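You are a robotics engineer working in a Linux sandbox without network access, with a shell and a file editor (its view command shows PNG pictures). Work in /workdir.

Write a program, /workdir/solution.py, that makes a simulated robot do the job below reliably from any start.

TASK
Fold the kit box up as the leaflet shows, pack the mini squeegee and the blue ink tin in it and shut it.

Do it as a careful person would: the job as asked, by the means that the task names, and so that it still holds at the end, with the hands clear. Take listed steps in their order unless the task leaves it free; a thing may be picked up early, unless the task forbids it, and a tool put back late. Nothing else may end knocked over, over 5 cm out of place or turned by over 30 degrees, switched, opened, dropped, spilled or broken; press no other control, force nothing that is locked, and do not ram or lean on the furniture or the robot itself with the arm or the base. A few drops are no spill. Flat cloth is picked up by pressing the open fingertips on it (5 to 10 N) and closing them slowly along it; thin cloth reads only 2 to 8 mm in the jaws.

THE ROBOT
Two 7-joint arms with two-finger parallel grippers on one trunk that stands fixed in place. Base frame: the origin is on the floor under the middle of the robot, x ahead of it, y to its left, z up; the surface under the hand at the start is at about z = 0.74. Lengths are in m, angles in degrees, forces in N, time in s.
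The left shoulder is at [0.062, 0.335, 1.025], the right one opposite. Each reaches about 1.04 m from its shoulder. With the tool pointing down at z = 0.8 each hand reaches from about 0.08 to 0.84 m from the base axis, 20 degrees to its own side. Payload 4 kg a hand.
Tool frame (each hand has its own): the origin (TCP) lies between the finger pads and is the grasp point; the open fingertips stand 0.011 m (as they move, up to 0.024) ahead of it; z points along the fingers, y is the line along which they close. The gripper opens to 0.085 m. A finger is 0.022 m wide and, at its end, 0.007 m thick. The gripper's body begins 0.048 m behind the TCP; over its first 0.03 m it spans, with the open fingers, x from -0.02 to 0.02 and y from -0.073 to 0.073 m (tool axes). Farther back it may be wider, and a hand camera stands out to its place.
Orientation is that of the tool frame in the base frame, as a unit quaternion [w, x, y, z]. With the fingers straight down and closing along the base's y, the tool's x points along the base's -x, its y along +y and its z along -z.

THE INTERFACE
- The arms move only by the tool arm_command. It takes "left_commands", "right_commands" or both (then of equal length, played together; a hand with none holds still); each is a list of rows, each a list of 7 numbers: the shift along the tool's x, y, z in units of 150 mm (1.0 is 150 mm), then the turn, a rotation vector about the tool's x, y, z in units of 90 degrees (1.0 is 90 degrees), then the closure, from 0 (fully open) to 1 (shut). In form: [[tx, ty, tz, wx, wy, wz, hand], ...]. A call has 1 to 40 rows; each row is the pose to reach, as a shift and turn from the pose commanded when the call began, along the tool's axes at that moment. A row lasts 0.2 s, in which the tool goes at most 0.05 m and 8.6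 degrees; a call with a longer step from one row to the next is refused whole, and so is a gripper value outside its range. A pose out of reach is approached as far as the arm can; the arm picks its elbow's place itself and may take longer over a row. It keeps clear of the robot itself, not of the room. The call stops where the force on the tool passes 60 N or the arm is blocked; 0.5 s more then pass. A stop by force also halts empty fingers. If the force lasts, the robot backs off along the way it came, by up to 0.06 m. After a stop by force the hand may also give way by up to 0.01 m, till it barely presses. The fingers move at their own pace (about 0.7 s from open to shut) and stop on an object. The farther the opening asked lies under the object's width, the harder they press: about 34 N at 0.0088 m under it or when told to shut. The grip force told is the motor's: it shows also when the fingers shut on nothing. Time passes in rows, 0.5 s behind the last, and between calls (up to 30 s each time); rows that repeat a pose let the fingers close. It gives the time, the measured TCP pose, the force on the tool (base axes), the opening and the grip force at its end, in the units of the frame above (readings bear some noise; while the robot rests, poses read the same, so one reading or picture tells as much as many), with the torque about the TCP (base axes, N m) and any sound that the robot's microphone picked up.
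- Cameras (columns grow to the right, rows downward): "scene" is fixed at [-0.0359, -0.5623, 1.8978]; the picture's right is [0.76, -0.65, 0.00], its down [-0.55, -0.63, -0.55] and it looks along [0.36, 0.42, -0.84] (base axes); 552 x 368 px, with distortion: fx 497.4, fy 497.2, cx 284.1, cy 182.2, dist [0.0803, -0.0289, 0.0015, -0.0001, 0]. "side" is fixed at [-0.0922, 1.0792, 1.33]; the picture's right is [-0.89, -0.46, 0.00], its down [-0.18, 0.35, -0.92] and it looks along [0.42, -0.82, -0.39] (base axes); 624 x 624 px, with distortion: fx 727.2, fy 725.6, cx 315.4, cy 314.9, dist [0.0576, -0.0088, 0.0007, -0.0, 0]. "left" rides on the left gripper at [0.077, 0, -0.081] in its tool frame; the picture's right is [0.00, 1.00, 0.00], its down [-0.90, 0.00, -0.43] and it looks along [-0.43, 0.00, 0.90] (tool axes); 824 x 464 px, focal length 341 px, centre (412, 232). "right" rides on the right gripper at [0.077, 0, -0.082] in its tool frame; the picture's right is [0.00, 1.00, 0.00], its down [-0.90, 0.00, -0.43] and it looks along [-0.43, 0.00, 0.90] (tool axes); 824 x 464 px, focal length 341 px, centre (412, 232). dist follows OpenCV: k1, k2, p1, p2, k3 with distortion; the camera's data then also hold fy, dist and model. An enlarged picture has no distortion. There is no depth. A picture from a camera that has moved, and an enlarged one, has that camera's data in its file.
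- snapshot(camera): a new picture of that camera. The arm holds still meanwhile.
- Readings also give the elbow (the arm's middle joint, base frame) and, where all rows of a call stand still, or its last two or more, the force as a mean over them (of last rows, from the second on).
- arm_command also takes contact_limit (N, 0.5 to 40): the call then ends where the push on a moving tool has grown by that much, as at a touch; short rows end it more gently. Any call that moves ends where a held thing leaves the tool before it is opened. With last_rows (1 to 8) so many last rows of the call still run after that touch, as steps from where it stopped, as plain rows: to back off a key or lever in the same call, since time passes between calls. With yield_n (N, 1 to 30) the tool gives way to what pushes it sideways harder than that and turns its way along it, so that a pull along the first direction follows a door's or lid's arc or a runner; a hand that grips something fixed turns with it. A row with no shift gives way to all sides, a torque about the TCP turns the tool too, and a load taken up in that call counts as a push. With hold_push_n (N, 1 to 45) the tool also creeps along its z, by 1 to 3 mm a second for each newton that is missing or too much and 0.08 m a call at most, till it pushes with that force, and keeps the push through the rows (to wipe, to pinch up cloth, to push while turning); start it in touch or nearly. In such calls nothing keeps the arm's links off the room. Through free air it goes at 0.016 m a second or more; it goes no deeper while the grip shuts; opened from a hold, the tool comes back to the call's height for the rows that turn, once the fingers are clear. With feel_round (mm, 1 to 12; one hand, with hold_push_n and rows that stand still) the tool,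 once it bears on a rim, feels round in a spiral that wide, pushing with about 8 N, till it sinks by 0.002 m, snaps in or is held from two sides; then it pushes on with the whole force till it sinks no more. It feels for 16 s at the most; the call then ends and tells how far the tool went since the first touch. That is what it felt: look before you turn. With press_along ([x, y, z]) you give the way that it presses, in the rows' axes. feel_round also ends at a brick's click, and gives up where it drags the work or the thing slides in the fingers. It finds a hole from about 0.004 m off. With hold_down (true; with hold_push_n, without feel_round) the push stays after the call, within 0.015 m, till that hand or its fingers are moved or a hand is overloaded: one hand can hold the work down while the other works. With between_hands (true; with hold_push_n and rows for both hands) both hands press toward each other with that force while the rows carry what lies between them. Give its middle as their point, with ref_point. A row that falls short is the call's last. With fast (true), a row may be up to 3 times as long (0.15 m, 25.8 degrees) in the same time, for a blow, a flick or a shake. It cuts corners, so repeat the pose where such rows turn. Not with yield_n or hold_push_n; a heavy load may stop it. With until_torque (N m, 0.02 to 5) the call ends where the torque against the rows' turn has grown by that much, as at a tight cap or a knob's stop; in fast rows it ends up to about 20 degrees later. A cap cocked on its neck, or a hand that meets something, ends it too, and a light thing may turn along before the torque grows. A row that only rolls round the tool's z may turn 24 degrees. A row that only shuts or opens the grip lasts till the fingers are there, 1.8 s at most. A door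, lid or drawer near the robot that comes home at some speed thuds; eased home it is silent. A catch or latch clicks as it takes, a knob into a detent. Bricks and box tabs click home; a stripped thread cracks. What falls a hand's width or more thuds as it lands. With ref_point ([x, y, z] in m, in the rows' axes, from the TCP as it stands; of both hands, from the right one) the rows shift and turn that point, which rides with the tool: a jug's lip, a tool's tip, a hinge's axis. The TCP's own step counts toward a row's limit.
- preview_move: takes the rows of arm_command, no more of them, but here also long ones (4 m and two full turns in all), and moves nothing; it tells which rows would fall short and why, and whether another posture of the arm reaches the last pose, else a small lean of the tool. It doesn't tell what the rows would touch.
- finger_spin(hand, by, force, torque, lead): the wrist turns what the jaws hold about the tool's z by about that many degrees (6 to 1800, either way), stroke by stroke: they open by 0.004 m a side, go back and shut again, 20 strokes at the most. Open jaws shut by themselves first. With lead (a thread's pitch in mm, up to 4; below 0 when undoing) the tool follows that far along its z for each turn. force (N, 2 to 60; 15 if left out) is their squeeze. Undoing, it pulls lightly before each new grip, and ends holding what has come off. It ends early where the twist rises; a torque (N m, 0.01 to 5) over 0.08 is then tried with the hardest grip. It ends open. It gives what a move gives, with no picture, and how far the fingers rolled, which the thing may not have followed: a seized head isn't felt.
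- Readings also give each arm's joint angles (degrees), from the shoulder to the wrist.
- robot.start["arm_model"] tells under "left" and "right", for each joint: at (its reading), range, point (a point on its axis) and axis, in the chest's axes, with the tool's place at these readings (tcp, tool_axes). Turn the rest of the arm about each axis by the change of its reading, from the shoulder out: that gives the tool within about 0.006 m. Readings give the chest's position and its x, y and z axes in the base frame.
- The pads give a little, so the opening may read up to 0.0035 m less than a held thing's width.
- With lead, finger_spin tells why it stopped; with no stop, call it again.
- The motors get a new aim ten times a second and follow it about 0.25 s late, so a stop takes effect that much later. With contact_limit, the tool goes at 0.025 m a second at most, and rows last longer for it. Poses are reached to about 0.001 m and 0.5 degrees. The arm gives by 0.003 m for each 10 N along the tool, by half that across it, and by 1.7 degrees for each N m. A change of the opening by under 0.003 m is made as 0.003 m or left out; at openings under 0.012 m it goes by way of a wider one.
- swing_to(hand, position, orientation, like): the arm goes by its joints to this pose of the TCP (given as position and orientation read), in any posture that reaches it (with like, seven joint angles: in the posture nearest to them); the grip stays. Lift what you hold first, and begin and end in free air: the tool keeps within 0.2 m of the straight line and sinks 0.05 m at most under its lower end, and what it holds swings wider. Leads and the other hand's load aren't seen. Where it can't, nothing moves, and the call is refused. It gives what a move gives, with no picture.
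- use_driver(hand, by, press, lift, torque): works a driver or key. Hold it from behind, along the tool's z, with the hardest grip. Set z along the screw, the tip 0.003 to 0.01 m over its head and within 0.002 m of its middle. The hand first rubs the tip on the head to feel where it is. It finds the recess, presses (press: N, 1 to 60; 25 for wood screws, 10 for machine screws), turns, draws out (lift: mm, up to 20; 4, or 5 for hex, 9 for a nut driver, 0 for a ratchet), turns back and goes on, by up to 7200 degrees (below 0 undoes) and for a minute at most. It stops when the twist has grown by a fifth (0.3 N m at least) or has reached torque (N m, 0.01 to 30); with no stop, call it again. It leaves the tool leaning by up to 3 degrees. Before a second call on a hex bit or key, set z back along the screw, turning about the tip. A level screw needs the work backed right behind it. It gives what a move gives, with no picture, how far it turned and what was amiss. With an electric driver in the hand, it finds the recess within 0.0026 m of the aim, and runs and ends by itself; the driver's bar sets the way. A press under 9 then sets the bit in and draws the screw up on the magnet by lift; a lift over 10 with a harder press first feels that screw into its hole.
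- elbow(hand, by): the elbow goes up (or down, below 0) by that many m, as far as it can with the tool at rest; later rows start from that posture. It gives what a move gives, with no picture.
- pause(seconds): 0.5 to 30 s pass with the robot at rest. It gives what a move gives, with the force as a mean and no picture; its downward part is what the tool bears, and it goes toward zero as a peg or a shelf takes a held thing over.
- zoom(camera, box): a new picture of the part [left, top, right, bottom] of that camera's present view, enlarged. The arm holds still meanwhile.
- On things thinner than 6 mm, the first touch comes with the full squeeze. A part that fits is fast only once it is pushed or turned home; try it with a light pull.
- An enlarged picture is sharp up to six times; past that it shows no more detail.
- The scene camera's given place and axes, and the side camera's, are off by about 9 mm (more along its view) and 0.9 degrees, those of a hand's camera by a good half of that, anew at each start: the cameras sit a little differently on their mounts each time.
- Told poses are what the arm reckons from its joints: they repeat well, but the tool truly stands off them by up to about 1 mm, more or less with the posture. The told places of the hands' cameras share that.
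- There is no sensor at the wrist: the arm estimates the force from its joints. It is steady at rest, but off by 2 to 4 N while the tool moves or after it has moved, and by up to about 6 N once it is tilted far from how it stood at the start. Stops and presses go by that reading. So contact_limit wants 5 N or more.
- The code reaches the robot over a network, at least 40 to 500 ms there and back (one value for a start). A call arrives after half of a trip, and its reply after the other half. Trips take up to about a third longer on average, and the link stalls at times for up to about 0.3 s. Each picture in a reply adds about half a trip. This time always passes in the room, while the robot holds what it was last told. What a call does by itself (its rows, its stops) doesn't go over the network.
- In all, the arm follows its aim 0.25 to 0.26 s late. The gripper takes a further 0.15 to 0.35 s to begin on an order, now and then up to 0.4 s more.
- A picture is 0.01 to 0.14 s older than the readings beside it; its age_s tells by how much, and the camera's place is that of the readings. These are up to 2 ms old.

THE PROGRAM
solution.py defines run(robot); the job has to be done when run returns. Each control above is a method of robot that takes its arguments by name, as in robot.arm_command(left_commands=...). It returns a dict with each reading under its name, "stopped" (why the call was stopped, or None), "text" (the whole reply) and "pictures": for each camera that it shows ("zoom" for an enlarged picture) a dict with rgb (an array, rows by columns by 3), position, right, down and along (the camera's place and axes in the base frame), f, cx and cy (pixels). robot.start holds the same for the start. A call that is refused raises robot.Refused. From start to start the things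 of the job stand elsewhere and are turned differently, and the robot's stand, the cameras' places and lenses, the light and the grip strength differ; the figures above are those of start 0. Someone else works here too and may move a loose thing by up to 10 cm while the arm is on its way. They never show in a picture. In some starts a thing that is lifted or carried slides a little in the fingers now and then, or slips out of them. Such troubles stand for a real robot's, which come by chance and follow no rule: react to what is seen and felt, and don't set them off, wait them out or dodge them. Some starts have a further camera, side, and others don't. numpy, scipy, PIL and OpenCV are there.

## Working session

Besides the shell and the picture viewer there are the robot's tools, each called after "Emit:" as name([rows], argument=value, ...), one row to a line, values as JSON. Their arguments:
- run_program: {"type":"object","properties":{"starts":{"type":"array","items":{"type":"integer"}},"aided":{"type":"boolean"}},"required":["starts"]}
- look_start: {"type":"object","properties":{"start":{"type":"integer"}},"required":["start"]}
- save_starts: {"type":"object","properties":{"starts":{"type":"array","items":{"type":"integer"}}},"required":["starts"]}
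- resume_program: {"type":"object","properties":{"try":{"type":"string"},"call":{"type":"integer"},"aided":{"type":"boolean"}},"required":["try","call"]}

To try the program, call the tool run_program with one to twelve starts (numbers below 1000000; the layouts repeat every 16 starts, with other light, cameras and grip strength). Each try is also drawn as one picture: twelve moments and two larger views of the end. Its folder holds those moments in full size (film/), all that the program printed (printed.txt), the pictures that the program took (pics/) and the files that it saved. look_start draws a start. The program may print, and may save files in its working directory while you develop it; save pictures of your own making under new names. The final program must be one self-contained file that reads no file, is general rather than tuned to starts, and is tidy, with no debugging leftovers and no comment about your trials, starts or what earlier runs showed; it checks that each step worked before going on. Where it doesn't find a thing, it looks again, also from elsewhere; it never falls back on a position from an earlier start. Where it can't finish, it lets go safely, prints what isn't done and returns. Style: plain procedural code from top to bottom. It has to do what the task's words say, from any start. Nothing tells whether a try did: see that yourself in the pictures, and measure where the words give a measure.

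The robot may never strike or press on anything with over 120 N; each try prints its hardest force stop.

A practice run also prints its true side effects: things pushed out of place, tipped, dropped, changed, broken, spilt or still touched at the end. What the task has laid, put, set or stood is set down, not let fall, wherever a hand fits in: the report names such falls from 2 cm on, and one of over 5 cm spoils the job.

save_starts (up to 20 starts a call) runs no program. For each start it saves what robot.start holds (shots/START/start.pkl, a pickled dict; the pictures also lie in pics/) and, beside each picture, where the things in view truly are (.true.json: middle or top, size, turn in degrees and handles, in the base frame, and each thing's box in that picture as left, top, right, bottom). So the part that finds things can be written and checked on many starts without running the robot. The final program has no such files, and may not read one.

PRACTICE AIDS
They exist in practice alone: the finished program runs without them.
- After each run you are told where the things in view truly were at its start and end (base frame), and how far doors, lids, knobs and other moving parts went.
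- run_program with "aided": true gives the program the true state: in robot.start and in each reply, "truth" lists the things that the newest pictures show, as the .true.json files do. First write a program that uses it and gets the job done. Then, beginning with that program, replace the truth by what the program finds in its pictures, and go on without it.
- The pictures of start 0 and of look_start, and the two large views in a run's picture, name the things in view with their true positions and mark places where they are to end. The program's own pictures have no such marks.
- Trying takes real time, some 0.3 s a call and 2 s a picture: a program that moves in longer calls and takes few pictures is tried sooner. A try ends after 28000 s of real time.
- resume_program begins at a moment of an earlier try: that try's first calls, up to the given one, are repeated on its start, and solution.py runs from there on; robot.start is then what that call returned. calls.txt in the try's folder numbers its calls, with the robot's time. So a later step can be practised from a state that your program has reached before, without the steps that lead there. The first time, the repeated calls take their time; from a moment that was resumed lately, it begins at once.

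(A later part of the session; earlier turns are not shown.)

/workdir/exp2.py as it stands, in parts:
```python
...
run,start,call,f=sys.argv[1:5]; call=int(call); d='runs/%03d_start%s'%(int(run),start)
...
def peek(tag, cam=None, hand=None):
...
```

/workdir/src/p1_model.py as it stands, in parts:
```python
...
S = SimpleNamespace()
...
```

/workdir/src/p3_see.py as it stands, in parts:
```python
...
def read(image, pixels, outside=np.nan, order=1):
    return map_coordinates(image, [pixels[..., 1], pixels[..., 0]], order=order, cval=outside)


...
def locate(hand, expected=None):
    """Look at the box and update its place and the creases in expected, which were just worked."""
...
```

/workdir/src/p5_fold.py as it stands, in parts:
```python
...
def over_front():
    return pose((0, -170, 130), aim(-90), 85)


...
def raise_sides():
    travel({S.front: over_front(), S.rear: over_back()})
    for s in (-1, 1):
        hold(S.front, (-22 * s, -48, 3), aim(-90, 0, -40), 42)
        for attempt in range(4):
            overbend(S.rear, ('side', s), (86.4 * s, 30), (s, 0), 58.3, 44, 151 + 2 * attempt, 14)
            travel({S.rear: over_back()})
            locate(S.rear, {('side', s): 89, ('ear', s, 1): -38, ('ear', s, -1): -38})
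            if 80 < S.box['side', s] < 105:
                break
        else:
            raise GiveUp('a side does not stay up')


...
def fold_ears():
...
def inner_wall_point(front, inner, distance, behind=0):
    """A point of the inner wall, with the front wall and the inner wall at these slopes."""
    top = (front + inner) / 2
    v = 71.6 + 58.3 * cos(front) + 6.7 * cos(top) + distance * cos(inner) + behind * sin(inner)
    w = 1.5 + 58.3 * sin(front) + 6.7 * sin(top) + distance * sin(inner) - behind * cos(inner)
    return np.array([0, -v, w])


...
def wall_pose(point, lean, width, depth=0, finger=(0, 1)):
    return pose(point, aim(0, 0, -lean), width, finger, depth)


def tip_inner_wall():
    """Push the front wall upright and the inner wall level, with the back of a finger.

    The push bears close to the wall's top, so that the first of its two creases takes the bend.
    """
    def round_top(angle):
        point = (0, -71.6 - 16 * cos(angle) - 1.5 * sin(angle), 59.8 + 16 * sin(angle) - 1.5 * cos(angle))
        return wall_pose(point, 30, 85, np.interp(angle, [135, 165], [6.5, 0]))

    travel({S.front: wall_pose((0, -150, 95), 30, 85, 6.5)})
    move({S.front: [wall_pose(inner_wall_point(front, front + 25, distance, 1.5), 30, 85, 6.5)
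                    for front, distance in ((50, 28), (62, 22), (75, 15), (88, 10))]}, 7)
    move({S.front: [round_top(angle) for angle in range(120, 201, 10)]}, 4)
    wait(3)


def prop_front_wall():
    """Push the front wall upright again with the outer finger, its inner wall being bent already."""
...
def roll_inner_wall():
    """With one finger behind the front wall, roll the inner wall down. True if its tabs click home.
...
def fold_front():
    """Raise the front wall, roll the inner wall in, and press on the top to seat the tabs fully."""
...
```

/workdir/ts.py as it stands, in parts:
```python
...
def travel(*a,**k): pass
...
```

```bash
cd /workdir && ls runs | tail -30; cat runs/048_start13/log.txt | cut -c1-200 | tail -30; ls start0/pics; ls tmp | head -50
```

```text
039_start4
040_start1
040_start10
040_start14
040_start3
040_start6
040_start7
041_start10
042_start10
043_start6
044_start6
045_start6
046_start0
046_start1
046_start10
046_start14
046_start2
046_start7
047_start10
048_start1
048_start11
048_start12
048_start13
048_start2
048_start5
048_start8
048_start9
049_start13
050_start13
051_start13
  0 t=0 STEP 0 prepare
 13 t=26 sight gee survey [ 400.5 -348.4   36.9] err [-1.5 -0.4 -0.1] z=8 tilt=0
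 13 t=26 sight tin survey [ 468. -236.   90.] err [-2.  0. -0.] z=8 tilt=0
 13 t=26 survey (462.0 41.2 -10.5) err -0.1 0.4 0.0
 13 t=26 edge 224.0 work 470 mirror 1 {'left': array([ 4.8, -3.1, -6. , -0.1,  0.3, -0. ]), 'right': array([ 1.8,  3.2, -0.9,  0.5, -0.2,  0.6])}
 16 t=32 sight tin pick_up [ 467.  -236.5    0. ] err [-3.  -0.5  0. ] z=8 tilt=0
 22 t=40 sight tin put_down [ 479.  -255.5   45. ] err [-4.   0.5 -0. ] z=38 tilt=0
 27 t=46 sight tin put_down [ 482.8 -256.3  153.4] err [-1.2 -0.3  0. ] z=8 tilt=0
 30 t=51 slide_blank  82/1 (462.2 41.3 -10.5) err 0.2 0.5 0.0
 41 t=66 slide_blank  119/0 (467.1 10.3 -3.2) err 0.2 -0.0 -0.0
 43 t=68 slide_blank  84/0 (467.0 10.7 -3.2) err 0.0 0.4 -0.0
 53 t=82 slide_blank  110/0 (470.3 4.4 -1.5) err 0.3 0.2 -0.0
 53 t=82 STEP 1 raise_sides
 56 t=86 hold         109/0 (469.9 4.3 -1.5) err 0.0 0.1 0.0
 60 t=92 hold         110/0 (470.0 4.3 -1.5) err 0.1 0.0 0.0
 71 t=130 raise_sides  128/0 (471.2 5.3 -2.1) err -1.2 0.0 -0.2 s-=92/91 e--=-33/-26 e-+=-26/-26
 75 t=134 hold         128/1 (470.5 4.9 -2.2) err -0.7 0.2 -0.1
 79 t=140 hold         128/0 (470.6 5.1 -2.2) err -0.9 0.3 -0.3
 90 t=178 raise_sides  140/0 (470.5 6.4 -1.5) err -0.3 0.0 -0.1 s+=94/94 e+-=-38/-38 e++=-37/-38
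 90 t=178 STEP 2 fold_ears
100 t=225 fold_ears    125/0 (471.1 7.1 -1.6) err -0.6 0.4 -0.1 s-=87/86 e-+=85/88 s+=89/89 e++=86/85
108 t=244 hold         107/3 (471.7 7.2 -1.7) err 0.6 0.8 -0.1 e--=-28/-26
112 t=250 hold         107/3 (471.6 7.2 -1.7) err 0.4 0.8 -0.0
122 t=297 fold_ears    97/0 (472.2 6.3 -1.7) err 0.0 0.9 -0.1 e--=86/86 e+-=86/86
122 t=297 STEP 3 fold_front
141 t=337 raise_front  134/0 (473.1 6.1 -1.6) err 0.5 0.7 0.2 front=49/49 top=19/7 inner=8/21 e-+=94/88
176 t=403 fold_front   45/1 (473.9 3.6 -2.6) err 1.8 -1.0 -0.1 front=53/52 top=70/34 inner=80/73 s+=91/89
217 t=479 fold_front   40/3 (475.6 2.8 -3.3) err 3.1 -1.6 -0.4 top=17/23 inner=73/58 s-=88/91 s+=96/92
258 t=555 fold_front   43/1 (474.4 4.6 -3.6) err 2.3 -0.4 -0.2 top=12/18
263 t=570 END clicks 0
000_left.json
000_left.png
000_right.json
000_right.png
000_scene.json
000_scene.png
000_side.json
000_side.png
a.png
all_left.png
all_right.png
all_scene.png
all_side.png
b.png
e1.py
e2.py
e3.py
e4.py
gap.py
geo.py
log.txt
looks.pkl
moves.txt
ortho.py
ov.py
res.pkl
t1.py
views.pkl
x1.py
```

```bash
cd /workdir && for r in 049 050 051; do echo == $r; cut -c1-170 runs/${r}_start13/log.txt | head -40; done; ls runs/051_start13 runs/051_start13/pics | head -70
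```

```text
== 049
146 t=353 245        front=90 top=23 inner=126 w=31.2/3N [ 0.2 -0.9  6.6] clicks 0 box [-0.1 -1.1  1. ] -2.0
148 t=355 255        front=90 top=37 inner=126 w=22.9/20N [-1.4 -3.9 12.8] clicks 0 box [-0.1 -1.1  1. ] -2.0
150 t=357 lean 3     front=90 top=55 inner=123 w=10.4/18N [1.7 1.  4.4] clicks 0 box [-0.1 -1.1  1. ] -2.0
152 t=359 lean -12   front=90 top=59 inner=120 w=14.3/22N [ 0.5 -3.   9.1] clicks 0 box [-0.1 -1.1  1. ] -2.0
154 t=361 lean 3     front=90 top=59 inner=120 w=9.9/21N [ 3.1 -0.5  2.3] clicks 0 box [-0.1 -1.1  1. ] -2.0
156 t=363 lean -12   front=90 top=60 inner=120 w=14.3/24N [ 0.9 -4.2  4.5] clicks 0 box [-0.1 -1.1  1. ] -2.0
158 t=365 lean 3     front=90 top=59 inner=120 w=9.9/21N [ 2.2 -0.4  1.1] clicks 0 box [-0.1 -1.1  1. ] -2.0
160 t=366 lean 0     front=90 top=60 inner=120 w=9.1/20N [ 4.3 -0.6  0.1] clicks 0 box [-0.1 -1.1  1. ] -2.0
168 t=372 push       front=90 top=61 inner=119 w=9.1/20N [-2.7 -7.3 27.4] clicks 0 box [-0.1 -1.1  1. ] -2.0
170 t=374 rel        front=90 top=60 inner=119 w=9.1/20N [ 7.2  0.9 -0.9] clicks 0 box [-1.1 -1.1  3. ] -2.0
172 t=376 w 9        front=90 top=56 inner=121 w=10.9/4N [0.2 0.6 2.3] clicks 0 box [-1.1 -1.1  1. ] -2.0
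174 t=378 w 12       front=90 top=58 inner=120 w=10.4/3N [-0.1  0.6  0.4] clicks 0 box [-1.1 -1.1  1. ] -2.0
175 t=378 cam        front=90 top=56 inner=119 w=10.4/3N [-0.1  0.6  0.4] clicks 0 box [-1.1 -1.1  1. ] -2.0
175 t=378 END clicks 0
== 050
148 t=362 start      front=90 top=60 inner=120 w=9.1/20N [ 2.7 -1.5  1.9] clicks 0 box [-0.1 -1.1  1. ] -2.0
150 t=363 5 0        front=90 top=57 inner=120 w=10.9/23N [ 3.6 -2.7 -0.9] clicks 0 box [-0.1 -1.1  1. ] -2.0
150 t=363          [  0.6 -68.2  26.6] 90.4 57.3 120.0
152 t=364 5 4        front=90 top=57 inner=120 w=10.9/22N [ 1.7 -4.3  2.4] clicks 0 box [-0.1 -1.1  1. ] -2.0
152 t=364          [  0.5 -68.2  26.6] 90.4 57.1 120.1
154 t=365 4 6        front=90 top=57 inner=120 w=10.4/23N [ 0.2 -5.1  3.8] clicks 0 box [-0.1 -1.1  1. ] -2.0
154 t=365          [  0.6 -68.3  26.6] 90.4 57.4 120.2
156 t=366 3 7        front=90 top=58 inner=120 w=9.9/22N [ 0.8 -5.8  6.5] clicks 0 box [-0.1 -1.1  1. ] -2.0
156 t=366          [  0.6 -68.7  26.4] 90.4 58.3 120.4
158 t=367 2 8        front=90 top=59 inner=120 w=9.6/22N [-0.4 -5.8  7.9] clicks 0 box [-0.1 -1.1  1. ] -2.0
158 t=367          [  0.6 -68.8  26.3] 90.4 59.2 120.2
160 t=368 1 9        front=90 top=60 inner=120 w=9.1/21N [-0.8 -6.7  9.6] clicks 0 box [-0.1 -1.1  1. ] -2.0
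160 t=368          [  0.6 -68.9  26.2] 90.4 59.8 119.8
162 t=369 0 10       front=90 top=60 inner=120 w=9.1/21N [-0.5 -5.9 11.7] clicks 0 box [-0.1 -1.1  1. ] -2.0
162 t=369          [  0.7 -69.1  26.2] 90.4 60.0 119.5
164 t=370 -2 11      front=90 top=60 inner=119 w=9.1/22N [-2.8 -7.6 14.6] clicks 0 box [-0.1 -1.1  1. ] -2.0
164 t=370          [  0.6 -69.2  26.1] 90.4 60.2 119.3
166 t=371 -4 12      front=90 top=60 inner=119 w=9.9/23N [-3.  -7.8 16.7] clicks 0 box [-0.1 -1.1  1. ] -2.0
166 t=371          [  0.7 -69.5  25.9] 90.4 60.3 119.3
166 t=371 END clicks 0
== 051
141 t=337 go           129/0 (472.9 5.9 -1.6) err 0.3 0.5 0.2 front=49/49 top=19/7 inner=9/21 s-=85/86 e--=86/86 e-+=94/88 s+=90/89 e+-=86/86 e++=86/85
144 t=343 tip_1000   front=87 top=9 inner=26 w=85.3/1N [ 0.1 -3.3  5.4] clicks 0 box [ 0.1 -0.9  1. ] -2.0
146 t=346 tip_1002   front=90 top=57 inner=55 w=86.8/3N [-1.2 -3.1 14.6] clicks 0 box [ 0.1 -0.9  1. ] -2.0
149 t=353 roll1032   front=89 top=48 inner=50 w=45.2/2N [-1.1 -3.5  2.4] clicks 0 box [ 0.1 -0.9  1. ] -2.0
153 t=361 roll1033   front=90 top=61 inner=91 w=32.5/1N [ 0.5 -0.6  6. ] clicks 0 box [ 0.1 -0.9  1. ] -2.0
155 t=362 roll1035   front=90 top=60 inner=119 w=14.8/23N [-1.1 -8.6  8.6] clicks 0 box [ 0.1 -0.9  1. ] -2.0
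157 t=370 roll1038   front=90 top=60 inner=119 w=9.1/22N [ 2.1 -1.8  1.1] clicks 0 box [ 0.1 -0.9  1. ] -2.0
159 t=370 roll1042   front=90 top=60 inner=119 w=9.1/22N [ 0.4 -3.4  3.4] clicks 0 box [ 0.1 -0.9  1. ] -2.0
161 t=372 roll1042   front=90 top=60 inner=119 w=9.1/22N [-1.5 -4.4  7.7] clicks 0 box [ 0.1 -0.9  1. ] -2.0
163 t=372 roll1042   front=90 top=60 inner=119 w=9.1/22N [-2.9 -5.6 14.3] clicks 0 box [ 0.1 -0.9  1. ] -2.0
165 t=373 roll1042   front=90 top=60 inner=119 w=9.1/22N [-4.2 -6.5 19.3] clicks 0 box [ 0.1 -0.9  1. ] -2.0
167 t=374 roll1042   front=90 top=61 inner=119 w=9.1/22N [-5.9 -7.9 25.6] clicks 0 box [ 0.1 -0.9  1. ] -2.0
169 t=375 roll1042   front=90 top=61 inner=119 w=9.1/22N [-5.6 -7.7 26.9] clicks 0 box [ 0.1 -0.9  1. ] -2.0
171 t=376 roll1042   front=90 top=61 inner=119 w=9.1/23N [-3.9 -8.1 29.2] clicks 0 box [ 0.1 -0.9  1. ] -2.0
173 t=378 roll1043   front=90 top=61 inner=119 w=9.1/22N [ 4.  -0.8 -1.2] clicks 0 box [ 0.1 -0.9  3. ] -2.0
175 t=384 roll1038   front=90 top=60 inner=120 w=9.1/23N [ 2.1 -1.7  0.3] clicks 0 box [-0.9 -0.9  2. ] -2.0
177 t=385 roll1042   front=90 top=60 inner=119 w=9.1/23N [-0.4 -3.2  1.3] clicks 0 box [-0.9 -0.9  1. ] -2.0
179 t=386 roll1042   front=90 top=60 inner=119 w=9.1/22N [-2.  -4.4  1.3] clicks 0 box [-0.9 -0.9  1. ] -2.0
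181 t=387 roll1042   front=90 top=60 inner=119 w=9.1/22N [-3.4 -5.6  8.4] clicks 0 box [-0.9 -0.9  1. ] -2.0
183 t=388 roll1042   front=90 top=60 inner=119 w=9.1/23N [-4.9 -6.7 14. ] clicks 0 box [-0.9 -0.9  1. ] -2.0
185 t=389 roll1042   front=90 top=60 inner=119 w=9.1/23N [-6.  -7.6 17.9] clicks 0 box [-0.9 -0.9  1. ] -2.0
187 t=390 roll1042   front=90 top=61 inner=119 w=9.1/23N [-7.6 -8.9 24.4] clicks 0 box [-0.9 -0.9  1. ] -2.0
189 t=391 roll1042   front=90 top=61 inner=119 w=9.1/22N [-6.7 -9.8 28.7] clicks 0 box [-0.9 -0.9  1. ] -2.0
191 t=393 roll1043   front=90 top=60 inner=119 w=9.1/22N [ 4.  -0.9 -2.6] clicks 0 box [-0.9 -0.9  3. ] -2.0
193 t=399 roll1038   front=90 top=60 inner=120 w=9.1/22N [5.5 0.3 0.2] clicks 0 box [-0.9 -0.9  2. ] -2.0
195 t=400 roll1042   front=90 top=60 inner=119 w=9.1/23N [ 3.4 -3.9  3.5] clicks 0 box [-0.9 -0.9  1. ] -2.0
197 t=401 roll1042   front=90 top=60 inner=119 w=9.1/22N [ 1.4 -4.6  6.3] clicks 0 box [-0.9 -0.9  1. ] -2.0
199 t=402 roll1042   front=90 top=60 inner=119 w=9.1/22N [-0.1 -5.9 13.1] clicks 0 box [-0.9 -0.9  1. ] -2.0
201 t=403 roll1042   front=90 top=60 inner=119 w=9.1/23N [-1.1 -6.6 17.2] clicks 0 box [-0.9 -0.9  1. ] -2.0
203 t=404 roll1042   front=90 top=60 inner=119 w=9.1/23N [-3.  -8.1 24. ] clicks 0 box [-0.9 -0.9  1. ] -2.0
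205 t=405 roll1042   front=90 top=61 inner=119 w=9.1/23N [-4.4 -9.2 29.4] clicks 0 box [-0.9 -0.9  1. ] -2.0
207 t=406 roll1043   front=90 top=61 inner=119 w=9.1/23N [ 4.3 -2.9  1.4] clicks 0 box [-0.9 -0.9  2. ] -2.0
209 t=408 roll1046   front=89 top=51 inner=107 w=34.3/1N [-0.5  1.2  3.6] clicks 0 box [-0.9 -0.9  1. ] -2.0
211 t=410 roll1047   front=52 top=34 inner=72 w=34.1/0N [0.  0.  1.4] clicks 0 box [-0.9 -0.9  1. ] -2.0
213 t=414 fold_front   54/0 (474.3 3.6 -2.6) err 2.1 -1.0 -0.1 front=53/52 top=50/34 inner=60/72
217 t=423 prop1012   front=88 top=34 inner=72 w=85.3/0N [-1.9 -4.6  3.8] clicks 0 box [-2.4  1.3  1. ] -2.0
219 t=427 roll1032   front=60 top=14 inner=93 w=57.2/22N [ -1.5 -13.1  -4.5] clicks 0 box [-2.4  1.3  4. ] -3.0
221 t=433 roll1033   front=80 top=15 inner=109 w=55.6/23N [-0.2  3.6 -1.6] clicks 0 box [-1.4  1.4  2. ] -3.0
223 t=434 roll1035   front=80 top=16 inner=108 w=55.6/23N [ 1.7  8.9 -3.4] clicks 0 box [-1.4  1.4  1. ] -3.0
225 t=442 roll1038   front=64 top=24 inner=87 w=56.7/23N [-0.  -3.9  6.7] clicks 0 box [-1.4  0.4  1. ] -3.0
runs/051_start13:
calls.txt
film
film.png
log.txt
looks.pkl
moves.txt
pics
printed.txt
solution.py

runs/051_start13/pics:
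175_right.json
175_right.png
179_zoom.json
179_zoom.png
181_zoom.json
181_zoom.png
184_zoom.json
184_zoom.png
188_zoom.json
188_zoom.png
191_zoom.json
191_zoom.png
193_zoom.json
193_zoom.png
195_zoom.json
195_zoom.png
197_zoom.json
197_zoom.png
199_zoom.json
199_zoom.png
201_zoom.json
201_zoom.png
203_zoom.json
203_zoom.png
205_zoom.json
205_zoom.png
207_zoom.json
207_zoom.png
209_zoom.json
209_zoom.png
212_zoom.json
212_zoom.png
214_zoom.json
214_zoom.png
216_zoom.json
216_zoom.png
218_zoom.json
218_zoom.png
220_zoom.json
220_zoom.png
222_zoom.json
222_zoom.png
224_zoom.json
224_zoom.png
226_zoom.json
226_zoom.png
228_zoom.json
228_zoom.png
230_zoom.json
230_zoom.png
232_zoom.json
232_zoom.png
234_zoom.json
234_zoom.png
236_zoom.json
236_zoom.png
238_zoom.json
238_zoom.png
```

```bash
cd /workdir && for d in 048_start13 046_start10 048_start5 048_start11; do echo == $d; grep -E " overbend" runs/$d/moves.txt | grep -v lift_edge | grep -v "travel" | head -10 | cut -c1-130; done
```

```text
== 048_start13
66 109.9 overbend:898 raise_sides:913 left [-14.2  29.9  43.8] [-2.9  3.9 16.6] 73.3 [  54   44   25  100  -25   39 -104] 
67 110.9 overbend:903 raise_sides:913 left [-13.   30.   41.8] [-3.5  4.6 15. ] 73.6 [  54   44   25   99  -25   39 -104] 
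69 127.7 overbend:905 raise_sides:913 left [-78.6  29.9  68.1] [0.6 2.4 1.1] 70.5 [  62   37   28  110  -24   36 -109] 
85 157.3 overbend:898 raise_sides:913 left [17.5 29.6 46.8] [ 6.8  1.4 11.9] 72.8 [  48   49   25   87  -26   53 -101] 
86 159.1 overbend:903 raise_sides:913 left [15.9 29.4 41.5] [ 7.   1.9 16.6] 74.1 [  48   49   25   88  -27   52 -101] 
88 175.8 overbend:905 raise_sides:913 left [77.9 30.5 67.1] [0.5 0.4 2.2] 70.5 [  43   53   26   72  -25   65 -102] 
== 046_start10
82 133.6 overbend:898 raise_sides:913 left [-14.5  29.4  44.5] [-6.3  0.9 12.8] 73.2 [  48   45   20   94  -19   41 -110] 
83 134.5 overbend:903 raise_sides:913 left [-12.8  29.5  42.5] [-6.4  1.3 15.5] 74.0 [  47   46   20   94  -19   41 -110] 
85 151.3 overbend:905 raise_sides:913 left [-79.7  30.4  68.8] [-1.6 -1.6  0. ] 70.8 [  56   38   22  105  -18   37 -115] 
101 181.1 overbend:898 raise_sides:913 left [16.8 30.  46.4] [ 2.4  2.1 11. ] 72.8 [  42   51   20   81  -22   55 -105] 
102 182.8 overbend:903 raise_sides:913 left [15.7 29.9 41.2] [ 4.7  1.1 10.6] 74.0 [  43   51   20   82  -22   54 -105] 
104 199.5 overbend:905 raise_sides:913 left [78.5 30.4 68.1] [-1.4 -0.4 -0.9] 70.8 [  38   56   21   64  -21   68 -106] 
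191 433.5 overbend:898 raise_wings:1046 left [-11.1 217.9  29.8] [-0.  -2.2  2.3] 71.2 [ 29  41  22 111 -28  29 -78] 
193 446.8 overbend:905 raise_wings:1046 left [-70.7 218.6  62.5] [-0.2 -2.7 -1.2] 70.8 [ 34  32  24 121 -26  28 -80] 
209 476.2 overbend:898 raise_wings:1046 left [ 11.6 217.8  29.5] [-0.6 -2.   2.2] 70.8 [ 27  46  25  98 -26  46 -79] 
211 489.5 overbend:905 raise_wings:1046 left [ 71.2 216.9  63.8] [-0.6 -0.2 -2.1] 70.4 [ 25  49  27  83 -24  58 -82] 
== 048_start5
83 145.1 overbend:898 raise_sides:913 left [-15.4  29.8  44.8] [-6.9  1.9 14.6] 72.2 [  50   42   18  101  -16   37 -115] 
84 146.4 overbend:903 raise_sides:913 left [-12.8  29.7  41.2] [-5.9  1.8 17.1] 72.5 [  49   43   17  100  -17   37 -115] 
86 163.3 overbend:905 raise_sides:913 left [-78.2  30.2  68.1] [ 1.5  0.3 -0.1] 69.8 [  58   35   20  110  -15   34 -121] 
103 198.3 overbend:898 raise_sides:913 left [17.7 30.9 46.2] [ 5.7  1.4 10.9] 71.8 [  44   47   18   89  -20   50 -108] 
104 199.6 overbend:903 raise_sides:913 left [17.4 30.8 41.2] [ 6.7  2.4 14.3] 72.5 [  44   47   18   90  -20   48 -108] 
105 200.7 overbend:903 raise_sides:913 left [17.  30.7 38.7] [ 7.9  2.2 14.6] 72.5 [  44   47   18   90  -20   48 -108] 
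107 217.9 overbend:905 raise_sides:913 left [79.2 30.8 67.9] [ 0.6  1.2 -0.4] 69.8 [  40   51   19   74  -19   62 -107] 
195 468.8 overbend:898 raise_wings:1050 left [-11.1 217.8  30.3] [ 2.  -0.4  3.9] 70.6 [ 28  37  18 119 -25  24 -82] 
197 481.6 overbend:905 raise_wings:1050 left [-71.9 218.2  63.7] [ 0.6 -0.5  0.2] 69.8 [ 34  28  21 128 -23  23 -85] 
213 513.3 overbend:898 raise_wings:1050 left [ 10.6 218.1  29.8] [3.1 0.5 2.5] 70.6 [ 28  43  23 106 -26  40 -80] 
== 048_start11
84 139.5 overbend:898 raise_sides:913 left [-15.7  29.8  44.9] [-5.6  0.4 13.4] 73.6 [  49   42   18  100  -17   37 -111] 
85 140.8 overbend:903 raise_sides:913 left [-12.3  29.5  41.1] [-6.5  0.9 16.3] 74.4 [  49   43   18  100  -17   37 -111] 
87 157.7 overbend:905 raise_sides:913 left [-80.1  30.2  68.8] [-1.  -0.4  0.6] 69.9 [  57   35   20  110  -16   34 -116] 
103 188.2 overbend:898 raise_sides:913 left [16.8 30.2 46.6] [ 2.3  2.  11.7] 72.8 [  45   48   20   88  -21   51 -105] 
104 189.9 overbend:903 raise_sides:913 left [15.  29.8 41. ] [ 6.2 -0.  13.4] 74.0 [  45   48   20   89  -21   50 -105] 
106 206.9 overbend:905 raise_sides:913 left [78.6 30.4 67.8] [-1.  -1.7  0.8] 70.9 [  40   52   20   72  -20   64 -104] 
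199 462.8 overbend:898 raise_wings:1050 left [-11.5 217.9  29.3] [-1.  -0.2  0.4] 69.9 [ 28  38  19 116 -26  25 -78] 
201 475.5 overbend:905 raise_wings:1050 left [-71.6 217.8  64.1] [0.2 1.1 1.4] 69.9 [ 34  30  22 126 -24  24 -81] 
209 495.6 overbend:898 raise_wings:1050 left [-11.8 218.3  28.9] [-2.2  0.   3.6] 71.6 [ 28  39  20 116 -27  26 -76] 
211 508.5 overbend:905 raise_wings:1050 left [-71.9 218.   62.9] [ 0.  -0.8 -0.6] 70.9 [ 33  30  22 126 -25  24 -78] 
```

```bash
cd /workdir && cp src/p5_fold.py tmp/p5_prebend.py && sed -n '/^def roll_inner_wall/,/^def raise_wings/p' runs/048_start2/solution.py; grep -E "roll_inner|fold_front" runs/048_start5/moves.txt | cut -c1-110 | head -30
```

```text
def roll_inner_wall():
    """Push the inner wall over and down, and press its tabs home. True if they clicked.

    The tabs drag on the floor of the box; rocking the shut jaws walks them up to their slots.
    """
    hand = S.front

    def at(point, lean, width, depth=0):
        return pose(point, aim(0, 0, -lean), width, (0, 1), depth)

    def pinch(inner, lean, extra=0):
        reach = np.interp(lean, [-12, 0, 25], [37, 32, 30])
        v = -64.9 + reach * sin(inner - 90) - 1.5 * cos(inner - 90)
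        w = 59.8 + reach * cos(inner - 90) + 1.5 * sin(inner - 90)
        width = (v + 73.1) / cos(lean) if lean > 0 else (v + 73.1) * cos(lean) - (60 - w) * sin(lean)
        return at((0, v, w), lean, width + extra)

    def squeeze(inner, lean):
        return (*pinch(inner, lean)[:2], 0)

    travel({hand: at((0, -150, 95), 30, 85, 6.5)})
    move({hand: [at(inner_wall_point(front, inner, 30, 1.5), 30, 85, np.interp(inner, [140, 170], [6.5, 0]))
                 for front, inner in ((50, 75), (62, 95), (72, 115), (80, 135), (85, 155), (88, 170), (89, 180))]}, 7)
    move({hand: [pinch(180, 30, extra) for extra in (35, 30, 25, 20, 15, 10, 5, 0, 0, 0)]}, 7)
    move({hand: [pinch(inner, lean) for inner, lean in ((190, 29), (200, 25), (210, 20), (220, 13), (230, 4),
                                                        (238, -5), (245, -12)) for _ in range(2)]}, 4, 3)
    move({hand: [squeeze(255, -12)] * 3})
    S.clicks = 0
    for _ in range(3):
        move({hand: [squeeze(270, lean) for lean in (3, 3, -12, -12, 3, 3, -12, -12, 3, 3, 0)]}, 4, 3)
        for _ in range(8):
            move({hand: [shifted(hand, -3)]})
            if force(hand)[2] > 27:
                break
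        move({hand: [squeeze(270, 0)]}, 6)
        if S.clicks > 1 or opening(hand) < 5:
            break
    move({hand: [shifted(hand, 0, 34)] * 2})
    move({hand: [shifted(hand, 70)]})
    return S.clicks > 0


def fold_front():
    """Raise the front wall, roll the inner wall in, and press on the top to seat the tabs fully."""
    raise_front()
    for _ in range(3):
        if roll_inner_wall():
            break
        travel({S.front: over_front()})
        locate(S.front, {'front': 70, 'top': 70, 'inner': 80})
    else:
        raise GiveUp('the tabs of the inner wall do not click into their slots')
    S.box.update({'front': 90, 'top': 90, 'inner': 90})
    travel({S.front: pose((0, -67, 72), aim(0))}, 72)
    touch(S.front, pose((0, -67, 48), aim(0)), 25)
    travel({S.front: over_front()})
    locate(S.front)


def raise_wings():
144 352.5 lift_edge:867 raise_front:968 fold_front:103 right [   0.7 -158.    18.2] [ -1.3 -10.2  -0.7] 71.8 [
145 354.5 lift_edge:870 raise_front:968 fold_front:103 right [   1.  -148.6   53.3] [ 1.7 -9.8 -1.8] 71.8 [ 10
146 359.9 lift_edge:875 raise_front:968 fold_front:103 right [   0.7 -121.9   72.1] [-3.2 -8.1  5. ] 71.8 [ 13
147 361.4 raise_front:969 fold_front:1030 right [   1.1 -104.    59.4] [-1.1 -4.5  1.2] 71.0 [ 15  41 -18 102 
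148 362.5 raise_front:971 fold_front:1030 right [   0.8 -102.1   56.4] [ 0.6 -2.2  2.2] 70.6 [ 20  41 -15 100 
149 363.6 raise_front:971 fold_front:1030 right [   0.6 -109.1   60.9] [ 0.4 -0.2 -1.8] 56.2 [ 19  40 -15 100 
150 364.7 raise_front:971 fold_front:1030 right [  -0.  -116.7   63.2] [-2.4  0.5 -2.3] 40.6 [ 18  40 -15 101 
151 365.8 raise_front:971 fold_front:1030 right [   0.4 -124.3   64.8] [-2.2 -2.7  0.3] 25.7 [ 17  39 -16 102 
152 367.4 raise_front:971 fold_front:1030 right [   0.4 -130.9   65.9] [-1.6 -3.  -1.7] 12.1 [ 16  39 -16 102 
153 369.0 raise_front:972 fold_front:1030 right [   0.5 -134.3   65.4] [ 0.2  0.7 -0.9] 2.7 [ 16  39 -16 103  
154 373.3 raise_front:974 fold_front:1030 right [  0.5 -73.4 125.5] [  0.1  -3.3 -11.9] 2.7 [ 22  36 -18  93  
156 380.9 raise_front:976 fold_front:1030 right [   0.7 -100.6  118.2] [  0.7   3.1 -10.1] 2.7 [ 18  36 -18  9
157 382.4 raise_front:977 fold_front:1030 right [   0.9 -103.1  117.3] [-0.8 -1.6 -2.9] 60.5 [ 18  36 -18  97 
158 383.6 raise_front:978 fold_front:1030 right [   0. -103.  163.] [-1.5 -0.9 -2.7] 60.5 [ 17  32 -19  94  12
159 385.3 travel:307 raise_front:979 fold_front:1030 right [   0.7 -190.9  179.3] [-0.7 -1.2 -1.5] 85.0 [  6  
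161 388.4 travel:307 roll_inner_wall:1006 fold_front:1 right [  -0.1 -197.8   78. ] [ 0.6 -2.1 -1.6] 85.0 [-26
163 395.6 roll_inner_wall:1007 fold_front:1032 right [  0.9 -80.5  55.6] [-0.7 -4.8  3.4] 85.4 [  6  42 -10 11
164 398.3 roll_inner_wall:1009 fold_front:1032 right [  0.8 -64.8  69.3] [ 0.6 -1.6  0.4] 44.9 [ 10  40  -9 10
165 404.2 roll_inner_wall:1010 fold_front:1032 right [  0.8 -57.7  55.4] [0.1 0.5 6.6] 30.8 [ 56  49  28  88 -
166 405.5 roll_inner_wall:1012 fold_front:1032 right [  1.  -61.7  55.6] [-1.4 -2.1  9.6] 22.2 [ 55  48  28  9
167 412.6 roll_inner_wall:1015 fold_front:1032 right [  1.4 -68.7  52.3] [ 0.2 -1.9  0.5] 9.7 [ 47  43  21  97
168 413.5 roll_inner_wall:1017 fold_front:1032 right [  1.4 -68.7  52.3] [-1.3 -3.3  5.5] 9.7 [ 47  43  21  97
169 414.4 roll_inner_wall:1017 fold_front:1032 right [  1.4 -68.7  52.3] [-2.6 -3.9 12.2] 9.7 [ 47  43  21  97
170 415.2 roll_inner_wall:1017 fold_front:1032 right [  1.4 -68.6  52.3] [-3.6 -4.9 15.2] 9.7 [ 47  43  21  97
171 416.1 roll_inner_wall:1017 fold_front:1032 right [  1.5 -68.6  52.2] [-5.7 -5.8 22.1] 9.7 [ 47  43  21  97
172 417.0 roll_inner_wall:1017 fold_front:1032 right [  1.5 -68.6  52.2] [-7.  -6.6 27.9] 9.7 [ 47  43  21  97
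173 418.3 roll_inner_wall:1020 fold_front:1032 right [  1.6 -68.7  52.2] [-0.3 -2.3  0.7] 9.7 [ 47  43  21  97
174 420.8 roll_inner_wall:1023 fold_front:1032 right [  1.2 -68.8  52.6] [ 0.7 -1.5 -3.5] 34.3 [ 47  43  21  9
175 422.1 roll_inner_wall:1024 fold_front:1032 right [  0.4 -68.8 121.5] [-1.3 -0.3 -0.7] 34.3 [ 48  36  24  9
176 423.8 travel:307 fold_front:1039 right [  0.5 -67.9  95.1] [-2.  -1.9  1. ] 0.0 [ 48  39  22  95 -18  49 -
```

```bash
cd /workdir && python3 - <<'E'
s=open('src/p5_fold.py').read()
a=s.index('def tip_inner_wall'); b=s.index('def roll_inner_wall')
s=s[:a]+'''def tip_inner_wall():
    """Push the front wall upright and the inner wall level, with one finger."""
    travel({S.front: wall_pose((0, -150, 95), 30, 85, 6.5)})
    move({S.front: [wall_pose(inner_wall_point(front, inner, 30, 1.5), 30, 85, np.interp(inner, [140, 170], [6.5, 0]))
                    for front, inner in ((50, 75), (62, 95), (72, 115), (80, 135), (85, 155), (88, 170), (89, 180))]}, 7)


'''+s[b:]
s=s.replace("""    tip_inner_wall()
    for _ in range(3):
        if roll_inner_wall():
            break
        travel({S.front: over_front()})
        locate(S.front, {'front': 60, 'top': 50, 'inner': 60})
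        prop_front_wall()
""","""    for _ in range(1):
        tip_inner_wall()
        if roll_inner_wall():
            break
        travel({S.front: over_front()})
        locate(S.front, {'front': 60, 'top': 50, 'inner': 60})
""")
s=s.replace("if 80 < S.box['side', s] < 105:","if 93.5 - attempt < S.box['side', s] < 105:")
open('src/p5_fold.py','w').write(s)
E
cat > tmp/e5.py <<'E'
_move = move
_WATCH=('front','top','inner',('side',-1),('side',1),('ear',-1,-1),('ear',1,-1))
def move(*a, **k):
    r = _move(*a, **k); f = sys._getframe(1)
    if f.f_code.co_name in ('tip_inner_wall', 'roll_inner_wall'): peek('%s%d' % (f.f_code.co_name[:4], f.f_lineno), 'scene')
    return r
def go():
    S.pressing = set(); S.load = None
    raise_sides(); fold_ears(); fold_front()
E
python3 exp2.py 48 13 53 tmp/e5.py
```

```text
048_start13 53
```

Emit:
resume_program(try="048_start13", call=53, aided=true)

```text
start 13: the program ran to its end; ended at 442 s after 139 calls; force stops 0; side effects: kit is still touched; picture: runs/052_start13/film.png
truly, at the start (base frame, m): kit box middle [0.462, 0.041, 0.741], turned -11.0 degrees; mini squeegee middle [0.402, -0.348, 0.748], turned -143.0 degrees; kit box inside top [0.463, 0.042, 0.743], turned -11.0 degrees; blue ink tin middle [0.47, -0.236, 0.748], turned 98.0 degrees; kit box back wall middle [0.481, 0.14, 0.741], turned to -0.0 degrees (shut 90.0, open 0.0); lid middle [0.83, -0.5, 0.821], turned -85.0 degrees; kit box left side middle [0.348, 0.062, 0.741], turned to -0.0 degrees (shut 90.0, open 0.0); kit box front wall middle [0.444, -0.058, 0.741], turned to -0.0 degrees (shut 90.0, open 0.0); kit box right side middle [0.576, 0.02, 0.741], turned to -0.0 degrees (shut 90.0, open 0.0); kit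 box left back ear middle [0.366, 0.158, 0.741], turned to 0.0 degrees (shut 90.0, open 0.0); kit box right back ear middle [0.594, 0.116, 0.741], turned to 0.0 degrees (shut 90.0, open 0.0); kit box wall top middle [0.438, -0.09, 0.741], turned to -0.0 degrees (shut 90.0, open 0.0); kit box left front ear middle [0.331, -0.034, 0.741], turned to -0.0 degrees (shut 90.0, open 0.0); empty teal ink tub middle [0.83, -0.5, 0.781], turned -85.0 degrees; kit box right front ear middle [0.558, -0.076, 0.741], turned to -0.0 degrees (shut 90.0, open 0.0); kit box lid middle [0.498, 0.234, 0.741], turned to 0.0 degrees (shut 90.0, open 0.0)
truly, at the end (base frame, m): kit box middle [0.474, 0.005, 0.741], turned -2.0 degrees; mini squeegee middle [0.402, -0.348, 0.748], turned -143.0 degrees; kit box inside top [0.474, 0.006, 0.743], turned -2.0 degrees; blue ink tin middle [0.484, -0.256, 0.748], turned 89.0 degrees; kit box back wall middle [0.479, 0.105, 0.742], turned to 0.4 degrees (shut 90.0, open 0.0); kit box left back ear middle [0.42, 0.077, 0.77], turned to 86.5 degrees (shut 90.0, open 0.0); kit box right back ear middle [0.534, 0.073, 0.77], turned to 85.7 degrees (shut 90.0, open 0.0); kit box left side middle [0.388, 0.008, 0.771], turned to 89.9 degrees (shut 90.0, open 0.0); kit box right side middle [0.561, 0.001, 0.771], turned to 90.0 degrees (shut 90.0, open 0.0); kit box inner wall middle [0.472, -0.06, 0.771], turned to 86.6 degrees (shut 90.0, open 0.0); kit box front wall middle [0.471, -0.067, 0.771], turned to 89.5 degrees (shut 90.0, open 0.0); kit box wall top middle [0.472, -0.064, 0.799], turned to 92.6 degrees (shut 90.0, open 0.0); kit box left front ear middle [0.414, -0.061, 0.771], turned to 89.6 degrees (shut 90.0, open 0.0); kit box right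 front ear middle [0.529, -0.066, 0.771], turned to 89.6 degrees (shut 90.0, open 0.0); kit box lid middle [0.483, 0.201, 0.742], turned to -0.2 degrees (shut 90.0, open 0.0); kit box left lid wing middle [0.379, 0.208, 0.742], turned to 0.0 degrees (shut 90.0, open 0.0)
truly, parts that move: kit box back wall turns from 90 (shut) to 0 (open) degrees: -0 at the start, -0 to 4.6 on the way, 0.4 at the end; kit box left side turns from 90 (shut) to 0 (open) degrees: -0 at the start, -0 to 157.8 on the way, 89.9 at the end; kit box front wall turns from 90 (shut) to 0 (open) degrees: -0 at the start, -0.1 to 90.5 on the way, 89.5 at the end; kit box right side turns from 90 (shut) to 0 (open) degrees: -0 at the start, -0 to 157.8 on the way, 90 at the end; kit box left back ear turns from 90 (shut) to 0 (open) degrees: 0 at the start, -68 to 146.9 on the way, 86.5 at the end; kit box right back ear turns from 90 (shut) to 0 (open) degrees: 0 at the start, -68.1 to 145.3 on the way, 85.7 at the end; kit box wall top turns from 90 (shut) to 0 (open) degrees: -0 at the start, -0.3 to 98 on the way, 92.6 at the end; kit box left front ear turns from 90 (shut) to 0 (open) degrees: -0 at the start, -68.1 to 148.2 on the way, 89.6 at the end
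The box is folded, packed and shut.
```

```bash
cd /workdir && cut -c1-190 runs/052_start13/log.txt | grep -v " hold "
```

```text
 71 t=131 raise_sides  128/1 (472.2 5.3 -2.3) err -0.5 0.1 -0.2 s-=92/91 e--=-32/-27 e-+=-27/-27
 78 t=157 raise_sides  129/0 (472.4 5.6 -2.3) err -0.7 0.1 -0.2
 86 t=184 raise_sides  127/0 (472.9 5.8 -2.3) err -0.5 0.2 -0.1 s-=95/94 e--=-38/-38 e-+=-38/-38
105 t=233 raise_sides  143/0 (472.2 6.3 -1.9) err -0.4 0.0 -0.0 s+=94/94 e+-=-38/-38 e++=-38/-38
115 t=281 fold_ears    131/0 (472.8 6.9 -2.0) err -0.6 0.4 -0.1 s-=90/89 e-+=86/87 s+=90/90 e++=86/86
138 t=356 fold_ears    102/0 (473.7 5.9 -2.0) err 0.1 0.7 0.0 e--=86/88 e+-=86/87
157 t=396 raise_front  121/0 (474.5 6.2 -1.9) err 0.0 1.0 0.1 front=48/46 top=4/20 inner=20/6 e-+=93/86
160 t=404 tip_993    front=90 top=58 inner=23 s-=88 s+=89 e--=90 e+-=90 w=85.5/0N [-0.6 -5.4  8.8] clicks 0 box [-0.4 -1.2  1. ] -2.0
162 t=407 roll1014   front=90 top=72 inner=19 s-=89 s+=89 e--=90 e+-=90 w=44.7/1N [-0.4 -2.1  3. ] clicks 0 box [-0.4 -1.2  1. ] -2.0
164 t=413 roll1015   front=90 top=98 inner=50 s-=90 s+=90 e--=90 e+-=90 w=31.7/2N [ 0.2 -2.5  8.2] clicks 0 box [ 0.6 -1.2  1. ] -2.0
166 t=414 roll1017   front=90 top=94 inner=65 s-=90 s+=90 e--=90 e+-=90 w=25.5/20N [-2.6 -3.4 10.4] clicks 0 box [ 0.6 -1.2  1. ] -2.0
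168 t=422 roll1020   front=90 top=70 inner=108 s-=90 s+=90 e--=90 e+-=90 w=10.4/15N [ 1.7 -3.4  5.3] clicks 0 box [ 0.6 -1.2  1. ] -2.0
170 t=423 roll1024   front=90 top=70 inner=108 s-=90 s+=90 e--=90 e+-=90 w=10.4/15N [ 0.2 -4.8 11.3] clicks 0 box [ 0.6 -1.2  1. ] -2.0
172 t=424 roll1024   front=90 top=70 inner=108 s-=90 s+=90 e--=90 e+-=90 w=10.4/15N [-1.5 -5.9 17.2] clicks 0 box [ 0.6 -1.2  1. ] -2.0
174 t=424 roll1024   front=90 top=70 inner=108 s-=90 s+=90 e--=90 e+-=90 w=10.4/15N [-2.1 -6.6 18.5] clicks 0 box [ 0.6 -1.2  1. ] -2.0
176 t=425 roll1024   front=90 top=70 inner=109 s-=90 s+=90 e--=90 e+-=90 w=10.4/15N [-1.7 -5.7 21.2] clicks 0 box [ 0.6 -1.2  1. ] -2.0
178 t=426 roll1024   front=90 top=69 inner=110 s-=90 s+=90 e--=90 e+-=90 w=9.9/15N [-1.7 -5.2 21.3] clicks 0 box [ 0.6 -1.2  1. ] -2.0
180 t=428 roll1024   front=90 top=80 inner=100 s-=90 s+=90 e--=90 e+-=90 w=9.6/21N [-2.6 -5.8 22.8] clicks 0 box [ 0.6 -1.2  1. ] -2.0
181 t=428 >> roll_inner_wall:1024 fold_front:1038 _go:136 ['heard: click, click']
182 t=429 roll1024   front=90 top=80 inner=100 s-=90 s+=90 e--=90 e+-=90 w=9.6/22N [-4.1 -6.2 27.9] clicks 2 box [ 0.6 -1.2  1. ] -2.0
184 t=430 roll1025   front=90 top=80 inner=100 s-=90 s+=90 e--=90 e+-=90 w=9.6/22N [ 6.3 -0.6 -1. ] clicks 2 box [-0.4 -1.2  3. ] -2.0
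186 t=433 roll1028   front=90 top=80 inner=99 s-=90 s+=90 e--=90 e+-=90 w=34.3/0N [ 0.  -0.6  1.7] clicks 2 box [-0.4 -1.2  1. ] -2.0
188 t=434 roll1029   front=90 top=80 inner=99 s-=90 s+=90 e--=90 e+-=90 w=34.3/0N [-0.9 -0.4  0.5] clicks 2 box [-0.4 -1.2  1. ] -2.0
192 t=442 fold_front   33/0 (475.1 5.1 -2.5) err 0.8 0.6 -0.0 front=90/90 top=90/93 inner=90/87
192 t=442 END clicks 2
```

```bash
cd /workdir && grep -E "^[0-9]+ [0-9.]+ overbend" runs/052_start13/moves.txt | head -20 | cut -c1-110; grep -E "e--=|side" runs/052_start13/printed.txt | head
```

```text
66 110.5 overbend:898 raise_sides:913 _go:1367 left [-15.   30.1  44.3] [-2.4  2.1 13.1] 72.8 [  54   44   26 
67 111.5 overbend:903 raise_sides:913 _go:1367 left [-13.5  30.1  41.4] [-5.7  4.4 18. ] 74.1 [  54   44   26 
69 128.3 overbend:905 raise_sides:913 _go:1367 left [-80.4  30.5  67.9] [1.7 1.  3.1] 70.5 [  63   37   28  11
73 135.1 overbend:896 raise_sides:913 _go:1367 left [-54.8  30.7  62.8] [1.  1.2 1.2] 70.5 [  59   39   27  10
74 137.8 overbend:898 raise_sides:913 _go:1367 left [-14.7  30.3  41. ] [-4.1  2.6 11.7] 72.3 [  54   44   25 
76 154.6 overbend:905 raise_sides:913 _go:1367 left [-80.3  31.1  67.9] [1.4 1.9 2.6] 70.5 [  62   37   28  11
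80 161.4 overbend:896 raise_sides:913 _go:1367 left [-55.   30.8  62.7] [-0.3  2.5  0.8] 70.5 [  59   39   27 
81 164.0 overbend:898 raise_sides:913 _go:1367 left [-13.8  30.2  40.6] [-3.1  3.1 10.9] 72.8 [  53   44   25 
82 165.0 overbend:903 raise_sides:913 _go:1367 left [-12.3  30.5  37.5] [-3.   3.4 12.5] 72.3 [  53   45   25 
84 181.8 overbend:905 raise_sides:913 _go:1367 left [-80.3  30.5  67.8] [1.2 0.1 2.6] 70.5 [  62   37   27  11
100 212.0 overbend:898 raise_sides:913 _go:1367 left [17.8 30.2 46.7] [ 5.7  1.6 12.7] 72.8 [  48   49   25   
101 213.8 overbend:903 raise_sides:913 _go:1367 left [16.  30.2 41.1] [ 8.1  2.1 16.3] 74.1 [  48   49   25   
103 230.7 overbend:905 raise_sides:913 _go:1367 left [79.  30.3 68. ] [0.9 0.3 1.6] 70.5 [  42   53   26   71 
```

```bash
cd /workdir && awk '$1>=141 && $1<=177' runs/048_start13/moves.txt | cut -c1-135 | awk 'NR<18 || NR>31'; awk '$1>=105 && $1<=112' runs/048_start13/moves.txt | cut -c1-135
```

```text
142 339.6 travel:307 roll_inner_wall:1006 fold_front:1 right [   0.3 -197.5   78.7] [-1.4 -1.3  4.2] 84.8 [-19  40 -23 114 -30  32  25]
143 344.6 roll_inner_wall:1007 fold_front:1032 right [  0.3 -79.4  55.3] [-0.5 -4.5  7.9] 86.1 [ -3  44 -25 112 -34  22  16] 
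144 347.2 roll_inner_wall:1009 fold_front:1032 right [  0.3 -64.4  68.9] [-0.7 -2.5  4.4] 44.5 [  0  42 -23 110 -34  23  13] 
145 353.0 roll_inner_wall:1010 fold_front:1032 right [  0.5 -57.8  55.5] [ 0.2 -0.9  6.6] 31.2 [ 50  48  18  87  -5  55 -35] 
146 354.8 roll_inner_wall:1012 fold_front:1032 right [  0.4 -62.4  54.8] [-2.4 -4.5 12.9] 21.6 [ 50  47  18  88  -5  54 -35] 
147 361.8 roll_inner_wall:1015 fold_front:1032 right [  0.7 -69.2  49.8] [ 2.7 -1.5  1.9] 9.1 [ 40  43  11  97 -11  42 -25] 
148 362.6 roll_inner_wall:1017 fold_front:1032 right [  0.7 -69.1  49.8] [ 0.9 -3.   2.3] 9.1 [ 40  43  11  96 -11  42 -25] 
149 363.4 roll_inner_wall:1017 fold_front:1032 right [  0.7 -69.1  49.8] [ 0.3 -3.8  7.8] 9.1 [ 40  43  11  96 -11  42 -25] 
150 364.2 roll_inner_wall:1017 fold_front:1032 right [  0.7 -69.1  49.8] [-1.5 -5.1 14.4] 9.1 [ 40  43  11  96 -11  42 -25] 
151 365.0 roll_inner_wall:1017 fold_front:1032 right [  0.7 -69.1  49.7] [-3.  -6.4 20.1] 9.1 [ 40  43  11  96 -11  42 -25] 
152 365.8 roll_inner_wall:1017 fold_front:1032 right [  0.8 -69.1  49.6] [-4.7 -7.3 25.6] 9.1 [ 40  43  11  96 -11  42 -25] 
153 366.6 roll_inner_wall:1017 fold_front:1032 right [  1.2 -68.9  46.8] [-2.7 -7.4 28.7] 9.1 [ 40  43  11  97 -11  42 -25] 
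154 367.8 roll_inner_wall:1020 fold_front:1032 right [  1.2 -68.8  47.6] [ 4.1 -1.6  2.6] 9.1 [ 40  43  11  96 -11  42 -26] 
155 374.2 roll_inner_wall:1015 fold_front:1032 right [  0.7 -69.2  49.5] [ 1.1 -2.4  1.3] 9.1 [ 40  43  12  96 -12  42 -25] 
156 375.0 roll_inner_wall:1017 fold_front:1032 right [  0.7 -69.2  49.5] [ 0.5 -4.8  2. ] 9.1 [ 40  43  12  96 -12  42 -25] 
157 375.8 roll_inner_wall:1017 fold_front:1032 right [  0.7 -69.2  49.5] [ 0.  -5.4  6.6] 9.1 [ 40  43  12  96 -12  42 -25] 
158 376.6 roll_inner_wall:1017 fold_front:1032 right [  0.7 -69.2  49.5] [-1.6 -6.6 12.8] 9.1 [ 40  43  12  96 -12  42 -25] 
173 397.5 roll_inner_wall:1023 fold_front:1032 right [  0.  -69.2  45.1] [-0.6 -0.   2.9] 34.3 [ 41  43  12  97 -12  41 -25] 
174 399.2 roll_inner_wall:1024 fold_front:1032 right [  0.  -67.2 120.6] [1.  0.4 1.7] 34.1 [ 42  36  14  93 -10  52 -26] 
175 402.8 travel:307 fold_front:1034 right [  -1.  -169.5  138.9] [0.5 0.  2.5] 85.3 [ 48  32  38 103 -25  53 -91] 
177 407.1 travel:307 roll_inner_wall:1006 fold_front:1 right [   0.3 -192.3  154.1] [ 0.  -0.6  2.9] 85.3 [  6  26   7 112 -40  49  14]
105 237.8 travel:307 hold:840 fold_ears:942 left [ -0.4  85.4 154.4] [-0.1 -0.4  3.1] 0.0 [-16  38 -47 103   7  40  71] 
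106 241.0 travel:307 hold:840 fold_ears:942 left [ -0.5  48.4 149.1] [0.7 0.7 4.3] 0.0 [-28  56 -72 105  34  37 132] 
107 243.6 elbow left [0] [-16  40 -43 106 -14  33 174]
109 246.1 travel:307 hold:842 fold_ears:942 left [-2.  47.3 40.7] [1.1 1.4 2.1] 0.0 [-18  59 -49 109  18  19 153] 
110 248.2 touch:253 hold:843 fold_ears:942 left [-1.8 47.8 25. ] [1.9 3.9 5.2] 0.0 [-17  60 -48 109  20  17 153] stopped in row 8 (left
111 249.8 press_down:316 hold:845 fold_ears:942 left [-1.6 47.7 23.5] [-4.   7.3 35.1] 0.0 [-18  61 -48 109  20  17 153] 
```

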